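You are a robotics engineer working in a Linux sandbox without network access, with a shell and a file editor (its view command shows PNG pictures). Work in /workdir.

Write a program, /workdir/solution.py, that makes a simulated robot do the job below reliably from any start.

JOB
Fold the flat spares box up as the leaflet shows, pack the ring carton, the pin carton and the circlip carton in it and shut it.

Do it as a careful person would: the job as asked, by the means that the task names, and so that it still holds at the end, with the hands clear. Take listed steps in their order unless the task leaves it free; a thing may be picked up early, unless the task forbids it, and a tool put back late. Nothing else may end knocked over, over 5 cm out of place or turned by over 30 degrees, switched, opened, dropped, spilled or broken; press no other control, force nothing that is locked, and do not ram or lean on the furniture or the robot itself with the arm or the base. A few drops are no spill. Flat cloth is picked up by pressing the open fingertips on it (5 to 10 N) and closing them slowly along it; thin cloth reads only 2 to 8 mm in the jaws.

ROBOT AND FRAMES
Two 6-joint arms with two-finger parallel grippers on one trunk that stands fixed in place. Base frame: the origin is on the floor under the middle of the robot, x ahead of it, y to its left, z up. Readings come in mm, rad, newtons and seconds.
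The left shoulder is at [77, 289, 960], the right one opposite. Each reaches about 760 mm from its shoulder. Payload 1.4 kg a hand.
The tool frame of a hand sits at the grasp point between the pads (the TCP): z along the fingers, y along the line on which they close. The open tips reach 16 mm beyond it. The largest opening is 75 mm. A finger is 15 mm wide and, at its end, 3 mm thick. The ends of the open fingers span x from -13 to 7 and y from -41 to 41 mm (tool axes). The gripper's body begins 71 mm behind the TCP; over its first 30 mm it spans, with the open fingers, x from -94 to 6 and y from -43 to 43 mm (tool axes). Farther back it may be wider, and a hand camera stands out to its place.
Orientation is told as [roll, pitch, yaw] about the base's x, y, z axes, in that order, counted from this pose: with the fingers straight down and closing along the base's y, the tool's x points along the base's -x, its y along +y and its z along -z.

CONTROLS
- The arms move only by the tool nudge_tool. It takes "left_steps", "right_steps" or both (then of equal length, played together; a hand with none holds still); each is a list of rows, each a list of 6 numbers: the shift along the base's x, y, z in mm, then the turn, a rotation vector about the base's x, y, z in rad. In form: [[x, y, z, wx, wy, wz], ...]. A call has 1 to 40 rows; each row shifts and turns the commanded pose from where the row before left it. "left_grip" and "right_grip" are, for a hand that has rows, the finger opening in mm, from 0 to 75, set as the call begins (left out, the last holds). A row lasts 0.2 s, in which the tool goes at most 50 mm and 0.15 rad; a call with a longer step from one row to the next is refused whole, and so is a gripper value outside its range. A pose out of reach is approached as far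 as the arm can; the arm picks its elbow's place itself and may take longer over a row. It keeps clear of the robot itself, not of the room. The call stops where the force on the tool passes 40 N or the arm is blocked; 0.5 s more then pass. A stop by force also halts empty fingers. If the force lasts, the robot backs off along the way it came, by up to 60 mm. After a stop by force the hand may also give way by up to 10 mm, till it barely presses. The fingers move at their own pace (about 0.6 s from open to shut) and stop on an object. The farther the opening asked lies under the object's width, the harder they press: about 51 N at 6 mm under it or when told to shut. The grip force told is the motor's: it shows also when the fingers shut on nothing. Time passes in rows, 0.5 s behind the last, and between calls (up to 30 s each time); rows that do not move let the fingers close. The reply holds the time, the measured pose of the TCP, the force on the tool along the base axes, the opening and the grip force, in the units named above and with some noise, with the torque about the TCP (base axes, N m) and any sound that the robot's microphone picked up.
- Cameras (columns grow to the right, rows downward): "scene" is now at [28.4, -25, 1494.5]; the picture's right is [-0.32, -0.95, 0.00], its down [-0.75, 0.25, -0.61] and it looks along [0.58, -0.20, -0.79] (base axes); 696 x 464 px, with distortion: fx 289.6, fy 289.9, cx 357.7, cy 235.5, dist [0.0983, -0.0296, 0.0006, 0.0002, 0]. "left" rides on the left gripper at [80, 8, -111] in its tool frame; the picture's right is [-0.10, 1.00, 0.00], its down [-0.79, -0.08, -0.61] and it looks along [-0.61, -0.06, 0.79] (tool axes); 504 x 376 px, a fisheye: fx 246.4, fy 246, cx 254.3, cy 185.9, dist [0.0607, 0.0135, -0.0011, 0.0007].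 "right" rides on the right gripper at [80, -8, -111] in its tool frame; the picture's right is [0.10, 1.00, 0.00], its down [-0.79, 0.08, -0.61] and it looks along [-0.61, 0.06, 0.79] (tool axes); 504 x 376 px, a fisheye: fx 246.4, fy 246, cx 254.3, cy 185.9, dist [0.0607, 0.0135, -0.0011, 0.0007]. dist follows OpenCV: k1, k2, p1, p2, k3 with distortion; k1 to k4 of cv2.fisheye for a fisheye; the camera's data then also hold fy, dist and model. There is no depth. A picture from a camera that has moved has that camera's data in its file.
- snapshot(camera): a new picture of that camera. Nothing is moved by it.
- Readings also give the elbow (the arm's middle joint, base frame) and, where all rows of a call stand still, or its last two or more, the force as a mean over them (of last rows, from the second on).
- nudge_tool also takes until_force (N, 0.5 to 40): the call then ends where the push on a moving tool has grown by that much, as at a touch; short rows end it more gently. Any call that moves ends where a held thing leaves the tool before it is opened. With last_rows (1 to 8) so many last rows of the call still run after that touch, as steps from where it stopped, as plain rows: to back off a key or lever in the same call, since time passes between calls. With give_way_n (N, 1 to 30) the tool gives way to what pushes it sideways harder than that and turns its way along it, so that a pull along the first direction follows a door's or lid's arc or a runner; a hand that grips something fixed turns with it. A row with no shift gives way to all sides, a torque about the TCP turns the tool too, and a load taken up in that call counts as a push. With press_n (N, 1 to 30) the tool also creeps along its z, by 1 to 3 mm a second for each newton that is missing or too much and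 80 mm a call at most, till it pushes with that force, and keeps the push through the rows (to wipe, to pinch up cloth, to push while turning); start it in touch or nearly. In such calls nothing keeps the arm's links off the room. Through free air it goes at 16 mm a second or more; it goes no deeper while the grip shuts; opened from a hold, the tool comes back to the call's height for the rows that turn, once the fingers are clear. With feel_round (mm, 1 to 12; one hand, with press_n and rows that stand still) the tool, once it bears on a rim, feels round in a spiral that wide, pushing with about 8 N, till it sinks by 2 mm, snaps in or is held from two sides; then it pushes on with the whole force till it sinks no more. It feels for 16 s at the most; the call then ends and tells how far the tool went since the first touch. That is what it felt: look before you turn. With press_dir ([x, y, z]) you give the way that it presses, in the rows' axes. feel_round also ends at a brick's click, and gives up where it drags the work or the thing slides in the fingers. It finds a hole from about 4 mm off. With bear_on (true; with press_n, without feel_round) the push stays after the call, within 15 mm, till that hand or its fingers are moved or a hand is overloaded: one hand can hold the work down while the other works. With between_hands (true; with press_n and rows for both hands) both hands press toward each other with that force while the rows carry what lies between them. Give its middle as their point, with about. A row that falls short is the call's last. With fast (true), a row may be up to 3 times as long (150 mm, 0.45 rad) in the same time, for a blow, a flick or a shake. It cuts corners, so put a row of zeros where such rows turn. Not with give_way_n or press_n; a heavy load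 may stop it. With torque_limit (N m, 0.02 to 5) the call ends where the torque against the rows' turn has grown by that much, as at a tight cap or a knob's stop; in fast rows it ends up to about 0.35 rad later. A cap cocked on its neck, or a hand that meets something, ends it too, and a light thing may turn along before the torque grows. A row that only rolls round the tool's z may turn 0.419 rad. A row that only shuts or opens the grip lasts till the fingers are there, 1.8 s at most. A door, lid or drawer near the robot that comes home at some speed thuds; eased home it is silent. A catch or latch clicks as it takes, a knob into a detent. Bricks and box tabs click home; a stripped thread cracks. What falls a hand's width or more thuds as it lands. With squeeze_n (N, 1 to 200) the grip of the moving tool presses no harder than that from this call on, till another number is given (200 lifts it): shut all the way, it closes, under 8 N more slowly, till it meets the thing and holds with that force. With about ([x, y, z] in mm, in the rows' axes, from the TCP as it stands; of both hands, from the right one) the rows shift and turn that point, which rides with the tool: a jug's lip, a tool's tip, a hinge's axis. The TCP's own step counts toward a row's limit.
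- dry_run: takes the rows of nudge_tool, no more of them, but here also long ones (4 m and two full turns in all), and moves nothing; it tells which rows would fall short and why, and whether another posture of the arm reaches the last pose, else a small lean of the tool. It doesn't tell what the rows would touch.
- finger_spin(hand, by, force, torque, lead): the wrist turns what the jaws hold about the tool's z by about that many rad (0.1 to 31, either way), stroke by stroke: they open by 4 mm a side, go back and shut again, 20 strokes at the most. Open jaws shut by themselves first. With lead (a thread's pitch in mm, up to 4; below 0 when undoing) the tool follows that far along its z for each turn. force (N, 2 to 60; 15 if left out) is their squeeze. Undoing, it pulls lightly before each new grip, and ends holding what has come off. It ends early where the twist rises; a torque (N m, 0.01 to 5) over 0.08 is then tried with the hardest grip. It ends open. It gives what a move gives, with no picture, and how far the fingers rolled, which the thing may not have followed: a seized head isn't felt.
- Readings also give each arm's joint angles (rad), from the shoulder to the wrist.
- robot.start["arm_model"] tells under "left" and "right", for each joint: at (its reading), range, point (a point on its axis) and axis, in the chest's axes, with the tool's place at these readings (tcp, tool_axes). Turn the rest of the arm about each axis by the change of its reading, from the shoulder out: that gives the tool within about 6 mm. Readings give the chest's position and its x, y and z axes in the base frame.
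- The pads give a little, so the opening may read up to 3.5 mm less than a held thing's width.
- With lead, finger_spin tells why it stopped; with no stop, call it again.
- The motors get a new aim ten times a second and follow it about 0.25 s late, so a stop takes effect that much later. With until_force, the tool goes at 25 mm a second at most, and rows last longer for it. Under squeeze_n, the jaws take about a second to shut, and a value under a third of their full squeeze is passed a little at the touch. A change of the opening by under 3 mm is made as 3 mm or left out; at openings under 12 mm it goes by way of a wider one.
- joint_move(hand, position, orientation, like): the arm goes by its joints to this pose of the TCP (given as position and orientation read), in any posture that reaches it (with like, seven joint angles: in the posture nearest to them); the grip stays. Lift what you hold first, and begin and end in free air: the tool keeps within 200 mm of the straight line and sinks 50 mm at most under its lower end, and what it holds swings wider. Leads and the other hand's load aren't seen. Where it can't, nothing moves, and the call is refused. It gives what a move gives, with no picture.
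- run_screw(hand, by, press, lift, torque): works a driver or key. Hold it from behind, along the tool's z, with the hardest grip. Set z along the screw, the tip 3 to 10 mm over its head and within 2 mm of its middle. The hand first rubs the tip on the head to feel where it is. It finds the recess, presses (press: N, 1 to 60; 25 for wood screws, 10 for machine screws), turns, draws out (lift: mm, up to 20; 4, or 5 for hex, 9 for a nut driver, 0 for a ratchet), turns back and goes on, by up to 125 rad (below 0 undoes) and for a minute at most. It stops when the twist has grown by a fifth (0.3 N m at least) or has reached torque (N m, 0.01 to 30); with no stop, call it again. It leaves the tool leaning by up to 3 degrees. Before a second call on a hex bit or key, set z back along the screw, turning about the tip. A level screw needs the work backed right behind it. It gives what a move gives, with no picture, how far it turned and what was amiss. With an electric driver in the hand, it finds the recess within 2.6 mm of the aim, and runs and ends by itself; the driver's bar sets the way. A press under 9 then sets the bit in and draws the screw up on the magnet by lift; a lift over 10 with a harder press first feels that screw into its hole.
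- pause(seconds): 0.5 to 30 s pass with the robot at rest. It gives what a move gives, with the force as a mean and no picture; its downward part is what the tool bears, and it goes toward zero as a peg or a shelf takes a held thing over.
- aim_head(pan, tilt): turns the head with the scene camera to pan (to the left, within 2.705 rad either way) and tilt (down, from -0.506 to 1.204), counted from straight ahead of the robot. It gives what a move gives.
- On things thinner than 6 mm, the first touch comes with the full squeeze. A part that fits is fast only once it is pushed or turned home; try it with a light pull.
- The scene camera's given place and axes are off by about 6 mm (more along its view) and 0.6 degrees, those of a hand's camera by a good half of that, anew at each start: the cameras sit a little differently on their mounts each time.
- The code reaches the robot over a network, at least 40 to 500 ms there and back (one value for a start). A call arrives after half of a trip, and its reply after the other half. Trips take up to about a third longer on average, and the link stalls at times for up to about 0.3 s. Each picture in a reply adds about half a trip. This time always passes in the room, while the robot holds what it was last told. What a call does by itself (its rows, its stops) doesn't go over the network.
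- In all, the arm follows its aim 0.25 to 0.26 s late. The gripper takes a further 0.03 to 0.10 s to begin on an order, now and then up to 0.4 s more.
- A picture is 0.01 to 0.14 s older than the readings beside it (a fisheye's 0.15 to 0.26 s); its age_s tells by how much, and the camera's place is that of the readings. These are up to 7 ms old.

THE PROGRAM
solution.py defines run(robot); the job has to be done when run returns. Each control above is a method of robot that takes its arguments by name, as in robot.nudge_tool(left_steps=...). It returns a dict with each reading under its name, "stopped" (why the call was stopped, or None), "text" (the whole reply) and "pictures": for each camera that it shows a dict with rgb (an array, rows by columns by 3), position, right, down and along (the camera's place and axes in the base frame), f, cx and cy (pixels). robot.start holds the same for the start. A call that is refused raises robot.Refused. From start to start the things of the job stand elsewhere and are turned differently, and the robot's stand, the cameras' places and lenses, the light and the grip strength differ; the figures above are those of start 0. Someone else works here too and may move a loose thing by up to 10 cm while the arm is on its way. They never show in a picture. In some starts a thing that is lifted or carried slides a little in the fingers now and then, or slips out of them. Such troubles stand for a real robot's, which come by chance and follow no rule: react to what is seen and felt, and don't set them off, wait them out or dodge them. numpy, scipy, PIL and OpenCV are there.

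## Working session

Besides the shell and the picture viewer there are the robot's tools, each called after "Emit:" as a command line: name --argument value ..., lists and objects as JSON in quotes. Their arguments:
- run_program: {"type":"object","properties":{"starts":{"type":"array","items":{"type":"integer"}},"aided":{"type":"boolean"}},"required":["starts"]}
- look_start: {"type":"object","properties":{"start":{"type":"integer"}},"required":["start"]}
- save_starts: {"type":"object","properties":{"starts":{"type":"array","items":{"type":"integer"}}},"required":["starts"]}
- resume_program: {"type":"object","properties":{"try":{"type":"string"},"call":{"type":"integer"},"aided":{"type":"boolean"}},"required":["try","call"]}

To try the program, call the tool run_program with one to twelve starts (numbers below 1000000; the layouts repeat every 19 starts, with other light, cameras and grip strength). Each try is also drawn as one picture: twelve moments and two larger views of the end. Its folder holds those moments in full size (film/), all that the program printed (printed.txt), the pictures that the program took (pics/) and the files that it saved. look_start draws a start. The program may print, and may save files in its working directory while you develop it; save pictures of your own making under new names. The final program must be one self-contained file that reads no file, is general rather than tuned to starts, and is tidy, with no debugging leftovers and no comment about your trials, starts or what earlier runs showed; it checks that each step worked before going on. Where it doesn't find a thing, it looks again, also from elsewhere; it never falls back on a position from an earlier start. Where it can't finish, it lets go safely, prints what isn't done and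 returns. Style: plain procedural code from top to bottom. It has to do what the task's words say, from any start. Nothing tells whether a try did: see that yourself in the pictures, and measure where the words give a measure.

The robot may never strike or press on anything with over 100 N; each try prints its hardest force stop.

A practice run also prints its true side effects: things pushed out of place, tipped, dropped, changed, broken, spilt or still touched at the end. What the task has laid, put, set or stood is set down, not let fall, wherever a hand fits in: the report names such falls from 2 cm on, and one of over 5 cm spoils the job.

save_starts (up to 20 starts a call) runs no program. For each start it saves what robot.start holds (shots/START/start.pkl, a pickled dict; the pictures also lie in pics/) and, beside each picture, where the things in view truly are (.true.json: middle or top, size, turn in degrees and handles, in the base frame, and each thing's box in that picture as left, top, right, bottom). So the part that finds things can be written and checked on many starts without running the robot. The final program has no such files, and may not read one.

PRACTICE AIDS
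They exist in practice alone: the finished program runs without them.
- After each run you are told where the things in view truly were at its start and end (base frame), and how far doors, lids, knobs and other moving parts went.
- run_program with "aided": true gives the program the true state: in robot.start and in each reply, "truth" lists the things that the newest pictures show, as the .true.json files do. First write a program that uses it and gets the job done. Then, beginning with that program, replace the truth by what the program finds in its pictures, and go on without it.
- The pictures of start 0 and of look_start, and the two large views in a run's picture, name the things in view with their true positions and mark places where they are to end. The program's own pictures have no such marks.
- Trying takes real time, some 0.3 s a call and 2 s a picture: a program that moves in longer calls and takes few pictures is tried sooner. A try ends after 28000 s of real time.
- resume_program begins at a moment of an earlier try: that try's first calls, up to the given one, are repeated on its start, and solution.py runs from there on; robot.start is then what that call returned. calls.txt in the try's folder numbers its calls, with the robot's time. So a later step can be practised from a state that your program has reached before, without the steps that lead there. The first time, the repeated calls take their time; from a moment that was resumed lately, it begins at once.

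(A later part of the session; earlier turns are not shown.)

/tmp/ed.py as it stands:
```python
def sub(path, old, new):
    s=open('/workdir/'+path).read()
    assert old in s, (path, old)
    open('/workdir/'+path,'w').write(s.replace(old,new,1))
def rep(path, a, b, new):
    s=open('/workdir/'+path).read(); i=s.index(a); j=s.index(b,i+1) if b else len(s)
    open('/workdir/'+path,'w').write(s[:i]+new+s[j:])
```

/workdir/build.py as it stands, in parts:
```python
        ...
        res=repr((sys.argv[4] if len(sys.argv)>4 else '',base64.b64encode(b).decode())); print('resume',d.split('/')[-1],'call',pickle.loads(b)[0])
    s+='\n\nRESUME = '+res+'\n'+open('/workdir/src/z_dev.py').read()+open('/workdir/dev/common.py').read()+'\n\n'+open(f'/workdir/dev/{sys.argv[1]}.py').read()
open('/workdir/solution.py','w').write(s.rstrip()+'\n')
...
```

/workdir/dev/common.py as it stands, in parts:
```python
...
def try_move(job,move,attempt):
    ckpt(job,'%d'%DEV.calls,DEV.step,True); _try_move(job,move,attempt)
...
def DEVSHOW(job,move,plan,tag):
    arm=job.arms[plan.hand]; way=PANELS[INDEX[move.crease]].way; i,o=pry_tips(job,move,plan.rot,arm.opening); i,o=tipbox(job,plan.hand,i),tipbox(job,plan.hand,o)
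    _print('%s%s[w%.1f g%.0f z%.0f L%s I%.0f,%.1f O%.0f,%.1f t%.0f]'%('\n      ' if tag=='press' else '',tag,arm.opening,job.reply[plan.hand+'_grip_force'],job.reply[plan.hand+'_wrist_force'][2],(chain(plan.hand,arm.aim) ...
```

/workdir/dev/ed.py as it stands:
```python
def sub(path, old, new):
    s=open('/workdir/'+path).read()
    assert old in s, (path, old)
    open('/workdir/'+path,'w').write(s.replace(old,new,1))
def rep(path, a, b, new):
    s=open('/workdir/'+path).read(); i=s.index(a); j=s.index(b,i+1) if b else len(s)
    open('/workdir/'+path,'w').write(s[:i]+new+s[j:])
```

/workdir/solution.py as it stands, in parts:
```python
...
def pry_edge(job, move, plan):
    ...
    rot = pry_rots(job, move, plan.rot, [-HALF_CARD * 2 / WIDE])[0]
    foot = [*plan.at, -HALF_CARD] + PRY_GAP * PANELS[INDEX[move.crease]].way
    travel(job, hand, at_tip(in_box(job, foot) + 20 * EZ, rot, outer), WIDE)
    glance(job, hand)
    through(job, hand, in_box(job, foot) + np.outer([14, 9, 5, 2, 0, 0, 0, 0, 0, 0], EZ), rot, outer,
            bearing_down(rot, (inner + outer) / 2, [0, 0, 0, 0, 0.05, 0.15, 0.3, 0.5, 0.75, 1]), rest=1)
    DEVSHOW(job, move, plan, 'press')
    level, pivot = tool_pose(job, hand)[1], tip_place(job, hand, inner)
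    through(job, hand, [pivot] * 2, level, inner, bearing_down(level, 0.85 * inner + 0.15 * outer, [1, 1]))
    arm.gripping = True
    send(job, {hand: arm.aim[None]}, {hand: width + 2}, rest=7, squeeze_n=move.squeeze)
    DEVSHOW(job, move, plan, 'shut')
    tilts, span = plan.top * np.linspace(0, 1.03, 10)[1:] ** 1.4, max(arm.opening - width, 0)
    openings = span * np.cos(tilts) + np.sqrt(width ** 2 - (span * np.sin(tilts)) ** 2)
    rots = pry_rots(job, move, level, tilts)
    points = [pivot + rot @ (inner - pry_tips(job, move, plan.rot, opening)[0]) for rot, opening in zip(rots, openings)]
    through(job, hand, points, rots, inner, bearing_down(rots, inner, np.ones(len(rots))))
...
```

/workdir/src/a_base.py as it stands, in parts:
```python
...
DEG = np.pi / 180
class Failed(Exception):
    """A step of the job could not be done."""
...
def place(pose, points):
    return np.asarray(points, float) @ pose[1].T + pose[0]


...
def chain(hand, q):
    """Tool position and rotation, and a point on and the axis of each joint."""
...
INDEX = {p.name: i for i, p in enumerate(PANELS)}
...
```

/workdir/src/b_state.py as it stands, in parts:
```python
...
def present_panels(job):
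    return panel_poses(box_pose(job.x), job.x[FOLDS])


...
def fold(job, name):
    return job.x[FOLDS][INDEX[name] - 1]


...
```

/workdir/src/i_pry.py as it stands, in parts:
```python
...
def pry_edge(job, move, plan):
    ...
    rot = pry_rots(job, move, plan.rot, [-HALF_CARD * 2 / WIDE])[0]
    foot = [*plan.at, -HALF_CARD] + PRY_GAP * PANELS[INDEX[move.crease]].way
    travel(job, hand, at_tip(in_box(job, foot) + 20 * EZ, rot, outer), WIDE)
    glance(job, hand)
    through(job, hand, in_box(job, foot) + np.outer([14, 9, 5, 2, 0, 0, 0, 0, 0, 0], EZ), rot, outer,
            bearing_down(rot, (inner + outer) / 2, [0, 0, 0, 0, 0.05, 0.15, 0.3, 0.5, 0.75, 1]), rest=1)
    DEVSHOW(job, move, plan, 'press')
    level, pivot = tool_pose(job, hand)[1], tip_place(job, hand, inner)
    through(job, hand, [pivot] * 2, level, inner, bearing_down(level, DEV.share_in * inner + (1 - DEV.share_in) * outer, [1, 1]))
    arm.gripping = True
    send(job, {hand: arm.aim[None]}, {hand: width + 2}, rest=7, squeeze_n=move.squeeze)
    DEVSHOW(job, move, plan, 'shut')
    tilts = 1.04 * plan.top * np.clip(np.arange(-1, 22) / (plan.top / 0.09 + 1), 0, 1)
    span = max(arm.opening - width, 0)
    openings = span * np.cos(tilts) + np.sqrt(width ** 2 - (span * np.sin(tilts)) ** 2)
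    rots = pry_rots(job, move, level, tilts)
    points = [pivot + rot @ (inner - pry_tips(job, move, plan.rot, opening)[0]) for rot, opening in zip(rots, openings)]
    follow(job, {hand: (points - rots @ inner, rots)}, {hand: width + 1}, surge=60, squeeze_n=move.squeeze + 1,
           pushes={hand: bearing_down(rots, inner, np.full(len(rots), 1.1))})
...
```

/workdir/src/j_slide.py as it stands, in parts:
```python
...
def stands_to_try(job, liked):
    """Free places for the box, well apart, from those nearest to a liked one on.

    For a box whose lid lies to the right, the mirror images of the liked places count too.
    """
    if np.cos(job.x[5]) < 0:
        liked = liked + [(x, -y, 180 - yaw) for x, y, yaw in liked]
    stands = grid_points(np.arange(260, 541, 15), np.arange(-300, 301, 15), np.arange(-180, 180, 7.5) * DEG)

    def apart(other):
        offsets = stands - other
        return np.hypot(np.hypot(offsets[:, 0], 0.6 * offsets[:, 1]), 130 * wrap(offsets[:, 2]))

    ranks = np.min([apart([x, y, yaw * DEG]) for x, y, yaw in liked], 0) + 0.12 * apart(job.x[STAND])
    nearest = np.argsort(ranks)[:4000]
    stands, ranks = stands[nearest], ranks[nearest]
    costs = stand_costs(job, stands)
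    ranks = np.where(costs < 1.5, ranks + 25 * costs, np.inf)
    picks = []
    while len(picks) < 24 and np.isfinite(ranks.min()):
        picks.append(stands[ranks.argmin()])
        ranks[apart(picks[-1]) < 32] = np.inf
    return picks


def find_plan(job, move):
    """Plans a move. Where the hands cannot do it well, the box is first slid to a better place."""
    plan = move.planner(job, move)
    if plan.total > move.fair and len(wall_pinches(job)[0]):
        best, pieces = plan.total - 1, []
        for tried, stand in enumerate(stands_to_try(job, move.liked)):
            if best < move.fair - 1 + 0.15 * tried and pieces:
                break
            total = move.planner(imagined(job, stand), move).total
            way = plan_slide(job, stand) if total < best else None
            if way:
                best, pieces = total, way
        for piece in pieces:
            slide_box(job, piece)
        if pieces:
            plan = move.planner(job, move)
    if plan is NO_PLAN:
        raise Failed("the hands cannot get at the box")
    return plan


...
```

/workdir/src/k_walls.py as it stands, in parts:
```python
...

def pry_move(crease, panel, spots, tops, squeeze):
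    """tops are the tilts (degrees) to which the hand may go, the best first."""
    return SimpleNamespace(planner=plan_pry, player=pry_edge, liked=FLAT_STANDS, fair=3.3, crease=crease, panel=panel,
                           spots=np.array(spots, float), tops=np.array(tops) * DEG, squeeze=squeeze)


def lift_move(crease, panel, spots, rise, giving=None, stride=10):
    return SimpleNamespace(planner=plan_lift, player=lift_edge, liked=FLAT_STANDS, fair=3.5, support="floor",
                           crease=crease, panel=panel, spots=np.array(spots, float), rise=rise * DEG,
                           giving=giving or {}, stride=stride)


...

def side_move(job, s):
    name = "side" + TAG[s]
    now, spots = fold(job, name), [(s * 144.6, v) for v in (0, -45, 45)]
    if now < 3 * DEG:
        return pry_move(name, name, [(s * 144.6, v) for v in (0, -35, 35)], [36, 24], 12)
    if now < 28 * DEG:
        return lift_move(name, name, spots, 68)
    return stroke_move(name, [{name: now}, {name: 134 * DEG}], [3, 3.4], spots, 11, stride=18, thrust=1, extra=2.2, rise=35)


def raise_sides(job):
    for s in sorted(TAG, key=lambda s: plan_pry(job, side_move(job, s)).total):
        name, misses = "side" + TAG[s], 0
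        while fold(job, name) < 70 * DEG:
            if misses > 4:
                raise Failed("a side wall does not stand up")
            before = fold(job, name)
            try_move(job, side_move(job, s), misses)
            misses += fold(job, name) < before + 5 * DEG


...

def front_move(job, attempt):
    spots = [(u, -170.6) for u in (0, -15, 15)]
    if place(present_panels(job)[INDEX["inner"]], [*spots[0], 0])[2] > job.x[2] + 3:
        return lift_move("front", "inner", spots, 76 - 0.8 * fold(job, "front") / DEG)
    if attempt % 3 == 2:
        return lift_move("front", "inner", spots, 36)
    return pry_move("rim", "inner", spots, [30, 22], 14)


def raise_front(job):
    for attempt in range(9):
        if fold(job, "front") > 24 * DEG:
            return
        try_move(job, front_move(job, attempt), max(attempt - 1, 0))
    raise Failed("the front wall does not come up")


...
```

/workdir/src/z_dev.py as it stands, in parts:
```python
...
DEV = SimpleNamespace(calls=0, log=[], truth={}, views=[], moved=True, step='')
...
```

```bash
cd /workdir && python3 - <<'E'
import sys; sys.path.insert(0,'dev')
from ed import *
sub('src/i_pry.py','DEV.share_in * inner + (1 - DEV.share_in) * outer','0.85 * inner + 0.15 * outer')
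sub('src/i_pry.py','rest=7, squeeze_n=move.squeeze)','rest=9, squeeze_n=move.squeeze)')
sub('src/k_walls.py','''def pry_move(crease, panel, spots, tops, squeeze):''','''def pry_move(crease, panel, spots, tops, attempt):''')
sub('src/k_walls.py','''tops=np.array(tops) * DEG, squeeze=squeeze)''','''tops=np.array(tops) * DEG, squeeze=(9, 8, 12)[attempt % 3])''')
sub('src/k_walls.py','def side_move(job, s):','def side_move(job, s, attempt=0):')
sub('src/k_walls.py','[36, 24], 12)','[36, 24], attempt)')
sub('src/k_walls.py','''            if misses > 4:''','''            if misses > 7:''')
sub('src/k_walls.py','side_move(job, s), misses)','side_move(job, s, misses), misses)')
sub('src/k_walls.py','''    if attempt % 3 == 2:
        return lift_move("front", "inner", spots, 36)
    return pry_move("rim", "inner", spots, [30, 22], 14)''','''    if attempt % 4 == 3:
        return lift_move("front", "inner", spots, 36)
    return pry_move("rim", "inner", spots, [30, 22], attempt)''')
sub('src/k_walls.py','''    for attempt in range(9):
        if fold(job, "front") > 24 * DEG:
            return
        try_move(job, front_move(job, attempt), max(attempt - 1, 0))
    raise Failed("the front wall does not come up")''','''    misses = 0
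    while fold(job, "front") < 24 * DEG:
        if misses > 9:
            raise Failed("the front wall does not come up")
        before = front_edge_height(job)
        try_move(job, front_move(job, misses), misses)
        misses += front_edge_height(job) < before + 3''')
sub('src/k_walls.py','''def front_move(job, attempt):
    spots = [(u, -170.6) for u in (0, -15, 15)]
    if place(present_panels(job)[INDEX["inner"]], [*spots[0], 0])[2] > job.x[2] + 3:''','''def front_edge_height(job):
    return place(present_panels(job)[INDEX["inner"]], [0, -170.6, 0])[2] - job.x[2]


def front_move(job, attempt):
    spots = [(u, -170.6) for u in (0, -15, 15)]
    if front_edge_height(job) > 3:''')
sub('dev/common.py',"[w%.1f g%.0f z%.0f L%s I","[w%.1f g%.0f z%.0f I")
sub('dev/common.py',"(chain(plan.hand,arm.aim)[0]-chain(plan.hand,arm.q)[0]).round(),","")
E
grep -v '^$' runs/081_start29/out.txt | sed -n '/--- square/,$p' | grep -E '>>|!!|---|\[[0-9]+\]' | cut -c1-190; cat src/l_lid.py
```

```text
--- square_back_ears at call 443, clock 976
 443 >> stroke back ear-: l 0.0/2.0 at [-141.  110.] z [-11. -22. -97.] hold [ 64. -20.] [-16.  49. -86.] var 0.0 1s
 459 >> stroke back ear+: l 0.1/1.8 at [141. 110.] z [ 11. -21. -97.] hold [-32. -20.] [ 30.  24. -92.] var 0.0 1s
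--- raise_back at call 474, clock 1047
 474 >> lift flap: l 0.0/0.5 at [ 40. 292.] z [  0. -10. -99.] hold [ 32. -20.] [ 15.  13. -98.] var 0.0 1s
 494 >> grip lid: l 0.2/2.0 at [  0 234] z [ -0. -62. -79.] hold [ 0. 20.] [  0.  41. -91.] var 0.0 1s
--- fold_wings at call 510, clock 1122
 510 !! the hands cannot get at the box 
 518 !! the hands cannot get at the box 
 522 !! the hands cannot get at the box 
 526 >> slide l at [-50. -68.  24.] from [342.  84.  14.] to [410. 165.  82.]
 539 >> grip wing-: l 2.6/4.4 at [-122  220] z [ -0. -57. -82.] hold [-50. -68.] [ 64.  -0. -77.] var 1.5 2s
 558 >> slide l at [-50. -68.  24.] from [409. 169.  84.] to [380.  45.  30.]
 572 >> grip wing+: l 0.2/0.6 at [122 220] z [-17. -60. -78.] hold [-50. -68.] [   0.   -0. -100.] var 0.0 1s
 596 >> grip flap: l 0.5/1.0 at [ 20 272] z [ 26. -74. -62.] hold [-50. -68.] [ 50.  -0. -87.] var 0.0 0s
--- pack_cartons at call 622, clock 1374
 622 >> pack lid: r 0.0/0.1 at [-48.   4.   0.] z [   0.   -0. -100.] hold [0, 0] [  0.  -0. 100.] var 0.0 1s
 650 >> pack lid: r 0.0/8.7 at [-165. -189.    2.] z [-45.  26. -85.] hold [0, 0] [ -0.   0. 100.] var 0.0 1s
   [659] stopped in row 3 (right hand): the held thing left the tool; the commanded pose is now the measured one
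 660 !! a carton is not in the jaws 
 678 >> pack lid: r 0.0/11.9 at [-164. -184.    2.] z [-59.  17. -79.] hold [0, 0] [ -0.  -0. 100.] var 0.0 1s
 706 >> pack lid: r 0.0/0.8 at [64.  4.  2.] z [ 35.   7. -93.] hold [0, 0] [ -0.  -0. 100.] var 0.5 1s
 728 >> pack lid: r 0.0/0.1 at [24.  4.  2.] z [ 21. -12. -97.] hold [0, 0] [  0.  -0. 100.] var 0.0 1s
--- shut_box at call 753, clock 1592
 753 >> slide l at [-50. -68.  24.] from [391.  40.  31.] to [410.  45.   0.]
 764 >> shut flap: l 0.2/0.9 at 0.0 z [   0.   -0. -100.] hold [-50. -69.] [  0.  62. -79.] var 0.0 1s
--- end at call 815, clock 1700
# ---------------------------------------------------------------- back wall, wings and flap

WING_STANDS = [(435, 45, 32), (440, 110, 45)]
ANY_GRIP = [(slant, up) for slant in (-30, -15, 0, 15, 30) for up in (1, -1)]


def grip_frames(spot, grips):
    """Tool poses in a panel's frame whose fingertips reach over its far edge to spot.

    Each grip is a slant (degrees) and the sign of the tool's y along the panel's normal.
    """
    ways = [(-spin(2, slant * DEG) @ EY, up * EZ) for slant, up in grips]
    rots = np.array([np.column_stack([np.cross(up, way), up, way]) for way, up in ways])
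    return np.array([*spot, 0]) - rots @ TIP, rots


def grip_path(stages, name, frames):
    """Tool poses (candidate, stage) that ride with a panel."""
    poses = [stage[INDEX[name]] for stage in stages]
    return np.stack([place(pose, frames[0]) for pose in poses], 1), np.stack([pose[1] @ frames[1] for pose in poses], 1)


def bending_wrench(job, poses, name, spot):
    """Force and moment at a spot of a panel that hold the creases between it and the floor at their angles."""
    point = place(poses[INDEX[name]], [*spot, 0])
    rows, moments = [], []
    for k in PANELS[INDEX[name]].line:
        panel, rest = PANELS[k], job.x[FOLDS][k - 1]
        axis = poses[k][1] @ panel.axis
        rows.append(np.r_[np.cross(axis, point - place(poses[k], panel.point)), 150 * axis])
        strain = (crease_angle(poses, k) - rest) / max(13 * DEG, 0.9 * rest)
        moments.append(crease_moment(panel.name) * np.clip(strain, -1, 1))
    return np.linalg.lstsq(np.array(rows), moments, rcond=0.02)[0] * [1, 1, 1, 150, 150, 150]


def key_stages(job, keys, count):
    return stroke_stages(job, SimpleNamespace(keys=keys, pushes=np.zeros(len(keys))), count)[0]


def plan_grip(job, move):
    """Each of the move's ways lists crease angles: it is held at the last but one and let go at the last."""
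    options = []
    for keys in move.ways:
        stages = key_stages(job, keys[:-1], 7) + [folded(job, keys[-1])]
        stages = stages[:1] + stages + stages[-1:]
        for spot in move.spots:
            frames = grip_frames(spot, move.grips)
            positions, rots = grip_path(stages, move.panel, frames)
            positions[:, [0, -1]] -= move.approach * rots[..., 2][:, [0, -1]]
            wrenches = np.array([bending_wrench(job, poses, move.panel, spot) for poses in stages])
            wrenches[-2:] = 0
            for hand in HANDS:
                rated = path_costs(job, hand, positions, rots, 3, stages, wrenches, move.touched, FINGER_SIDE != 0)
                options += [SimpleNamespace(hand=hand, cost=rated.costs[i] + 1 + rots[k, :, 2, 2].max(),
                                            balls=rated.balls[i], aimed=rated.aimed[i], rot=rots[k, 0], at=spot,
                                            frame=(frames[0][k:k + 1], frames[1][k:k + 1]), keys=list(keys),
                                            points=positions[k] + rots[k] @ TIP, forces=wrenches[:, :3])
                            for i, k in enumerate(rated.keep)]
    return pair_up(job, options, move.support, stages)


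def riding_path(move, plan, stages):
    positions, rots = grip_path(stages, move.panel, plan.frame)
    return positions[0], rots[0]


def turn_gripped(job, move, plan):
    """Shuts the jaws on a panel, turns it, holds it till its creases have set, turns it back and lets go."""
    hand = plan.hand
    stages = key_stages(job, plan.keys[:-1], 30)
    path = riding_path(move, plan, stages)
    wrenches = np.array([bending_wrench(job, poses, move.panel, plan.at) for poses in stages])
    job.arms[hand].gripping = True
    follow(job, {hand: (path[0][:1], path[1][:1])}, {hand: 0}, rest=8, squeeze_n=45)
    if not 0.7 < job.arms[hand].opening < 7:
        raise Failed(f"the {hand} hand missed the card")
    if follow(job, {hand: path}, pushes={hand: wrenches}) or job.arms[hand].opening < 0.7:
        raise Failed(f"the {hand} hand lost the card")
    for name, (angle, spread) in move.resting.items():
        expect(job, name, angle * DEG, spread * DEG)
    wait(job, 3)
    path = riding_path(move, plan, key_stages(job, plan.keys[-2:], 12))
    follow(job, {hand: path}, pushes={hand: np.linspace(0.8, 0, 12)[:, None] * wrenches[-1]})
    open_jaws(job, hand, 26)
    position, rot = tool_pose(job, hand)
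    slide(job, hand, (position - (move.approach + 5) * rot[:, 2], rot), 12)
    glance(job, hand)


def grip_and_turn(job, move, plan):
    hand = plan.hand
    take_hold(job, plan)
    position, rot = (a[0] for a in riding_path(move, plan, [present_panels(job)]))
    travel(job, hand, (position - move.approach * rot[:, 2], rot), 45)
    glance(job, hand)
    plan.keys[0] = {name: fold(job, name) for name in plan.keys[0]}
    pose = tuple(a[0] for a in riding_path(move, plan, [present_panels(job)]))
    slide(job, hand, pose, 10)
    settle(job, hand, pose)
    turn_gripped(job, move, plan)


def scoop_path(job, move, plan):
    """Tool positions by which the lower finger gets under the raised lid and lifts it into the jaws."""
    stages = key_stages(job, [{name: fold(job, name) for name in plan.keys[0]}, plan.keys[0]], 12)
    edge = np.array([place(poses[INDEX["flap"]], [plan.at[0], 292, 0]) for poses in stages])
    end, rot = (a[0] for a in riding_path(move, plan, stages[-1:]))
    normal, steps = stages[-1][INDEX["lid"]][1][:, 2], np.arange(12)
    return (end + edge - edge[-1] + np.outer(np.interp(steps, [0, 2, 8, 11], [8, 22, 22, 0]), normal)
            - np.outer(np.interp(steps, [0, 3, 9], [34, 34, 0]), rot[:, 2])), rot, normal


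def scoop_and_turn(job, move, plan):
    hand = plan.hand
    take_hold(job, plan)
    path, rot, normal = scoop_path(job, move, plan)
    travel(job, hand, (path[0] - 40 * rot[:, 2], rot), 48)
    glance(job, hand)
    path, rot, normal = scoop_path(job, move, plan)
    slide(job, hand, (path[0], rot), 12)
    through(job, hand, path[1:10], rot, np.zeros(3), np.outer(np.minimum(np.arange(9) / 3, 1), 0.9 * normal))
    turn_gripped(job, move, plan)


def angles_of(names, *rows):
    return [{name: angle * DEG for name, angle in zip(names, row)} for row in rows]


def lid_edge_move(job):
    return lift_move("lid", "flap", [(u, 292) for u in (0, -40, 40)], 40, {"back": 7 * DEG, "flap": 4 * DEG}, 45)


def back_move(job):
    ways = [angles_of(("back", "lid"), (max(10, fold(job, "back") / DEG), 42), (50, 32), (88, lid), (51, lid))
            for lid in (12, 4)]
    return SimpleNamespace(planner=plan_grip, player=scoop_and_turn, liked=FLAT_STANDS, fair=4.0, support="floor",
                           panel="lid", ways=ways, spots=[(u, 234) for u in (-40, 0, 40)], grips=ANY_GRIP,
                           touched=["lid", "flap"], approach=20, resting={"back": (44, 12), "lid": (17, 12)})


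def raise_back(job):
    for attempt in range(8):
        if fold(job, "back") > 33 * DEG:
            return
        low = place(present_panels(job)[INDEX["flap"]], [0, 292, 0])[2] < job.x[2] + 32
        try_move(job, lid_edge_move(job) if low else back_move(job), max(attempt - 1, 0))
    raise Failed("the back wall does not come up")


def wing_move(job, s):
    name = "wing" + TAG[s]
    back, now = fold(job, "back") / DEG, fold(job, name) / DEG
    ways = [angles_of(("back", name), (back, now), (back + more, now + 40), (back + more, 157), (back + more, 91))
            for more in (0, -15, 15)]
    resting = {name: (89, 3), "back": (back, 12), "lid": (fold(job, "lid") / DEG, 6), "flap": (-8, 7)}
    return SimpleNamespace(planner=plan_grip, player=grip_and_turn, liked=WING_STANDS, fair=3.5, support="front",
                           panel=name, ways=ways, spots=[(s * 122, 220)], grips=[(-s * a, -s) for a in (0, 10, 20, 30)],
                           touched=[name, "lid", "~flap"], approach=45, resting=resting)


def flap_move(job):
    names = ("back", "lid", "flap")
    ways = [angles_of(names, [fold(job, name) / DEG for name in names], (back, 14, 102), (back, 14, 60))
            for back in (25, 15)]
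    return SimpleNamespace(planner=plan_grip, player=grip_and_turn, liked=WING_STANDS + FLAT_STANDS, fair=4.0,
                           support="front", panel="flap", ways=ways, spots=[(u, 272) for u in (-20, 0, 20)],
                           grips=ANY_GRIP, touched=["flap"], approach=45,
                           resting={"flap": (57, 4), "back": (20, 14), "lid": (13, 7)})


def fold_wings(job):
    for s in TAG:
        for attempt in range(5):
            if fold(job, "wing" + TAG[s]) > (81 if attempt < 3 else 76) * DEG:
                break
            try_move(job, wing_move(job, s), attempt)
        else:
            raise Failed("a wing of the lid does not stay folded in")
    for attempt in range(5):
        if fold(job, "flap") > 43 * DEG:
            return
        try_move(job, flap_move(job), attempt)
    raise Failed("the lid's flap does not stay folded in")
```

```bash
cd /workdir && python3 - <<'E'
import sys; sys.path.insert(0,'dev')
from ed import *
sub('src/j_slide.py','while len(picks) < 24 and','while len(picks) < 80 and')
sub('src/j_slide.py','np.argsort(ranks)[:4000]','np.argsort(ranks)[:9000]')
sub('src/j_slide.py','''            if best < move.fair - 1 + 0.15 * tried and pieces:
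                break''','''            if best < move.fair - 1 + 0.12 * tried and (pieces or tried > 24):
                break''')
E
./build.py all
```

```text
(no output)
```

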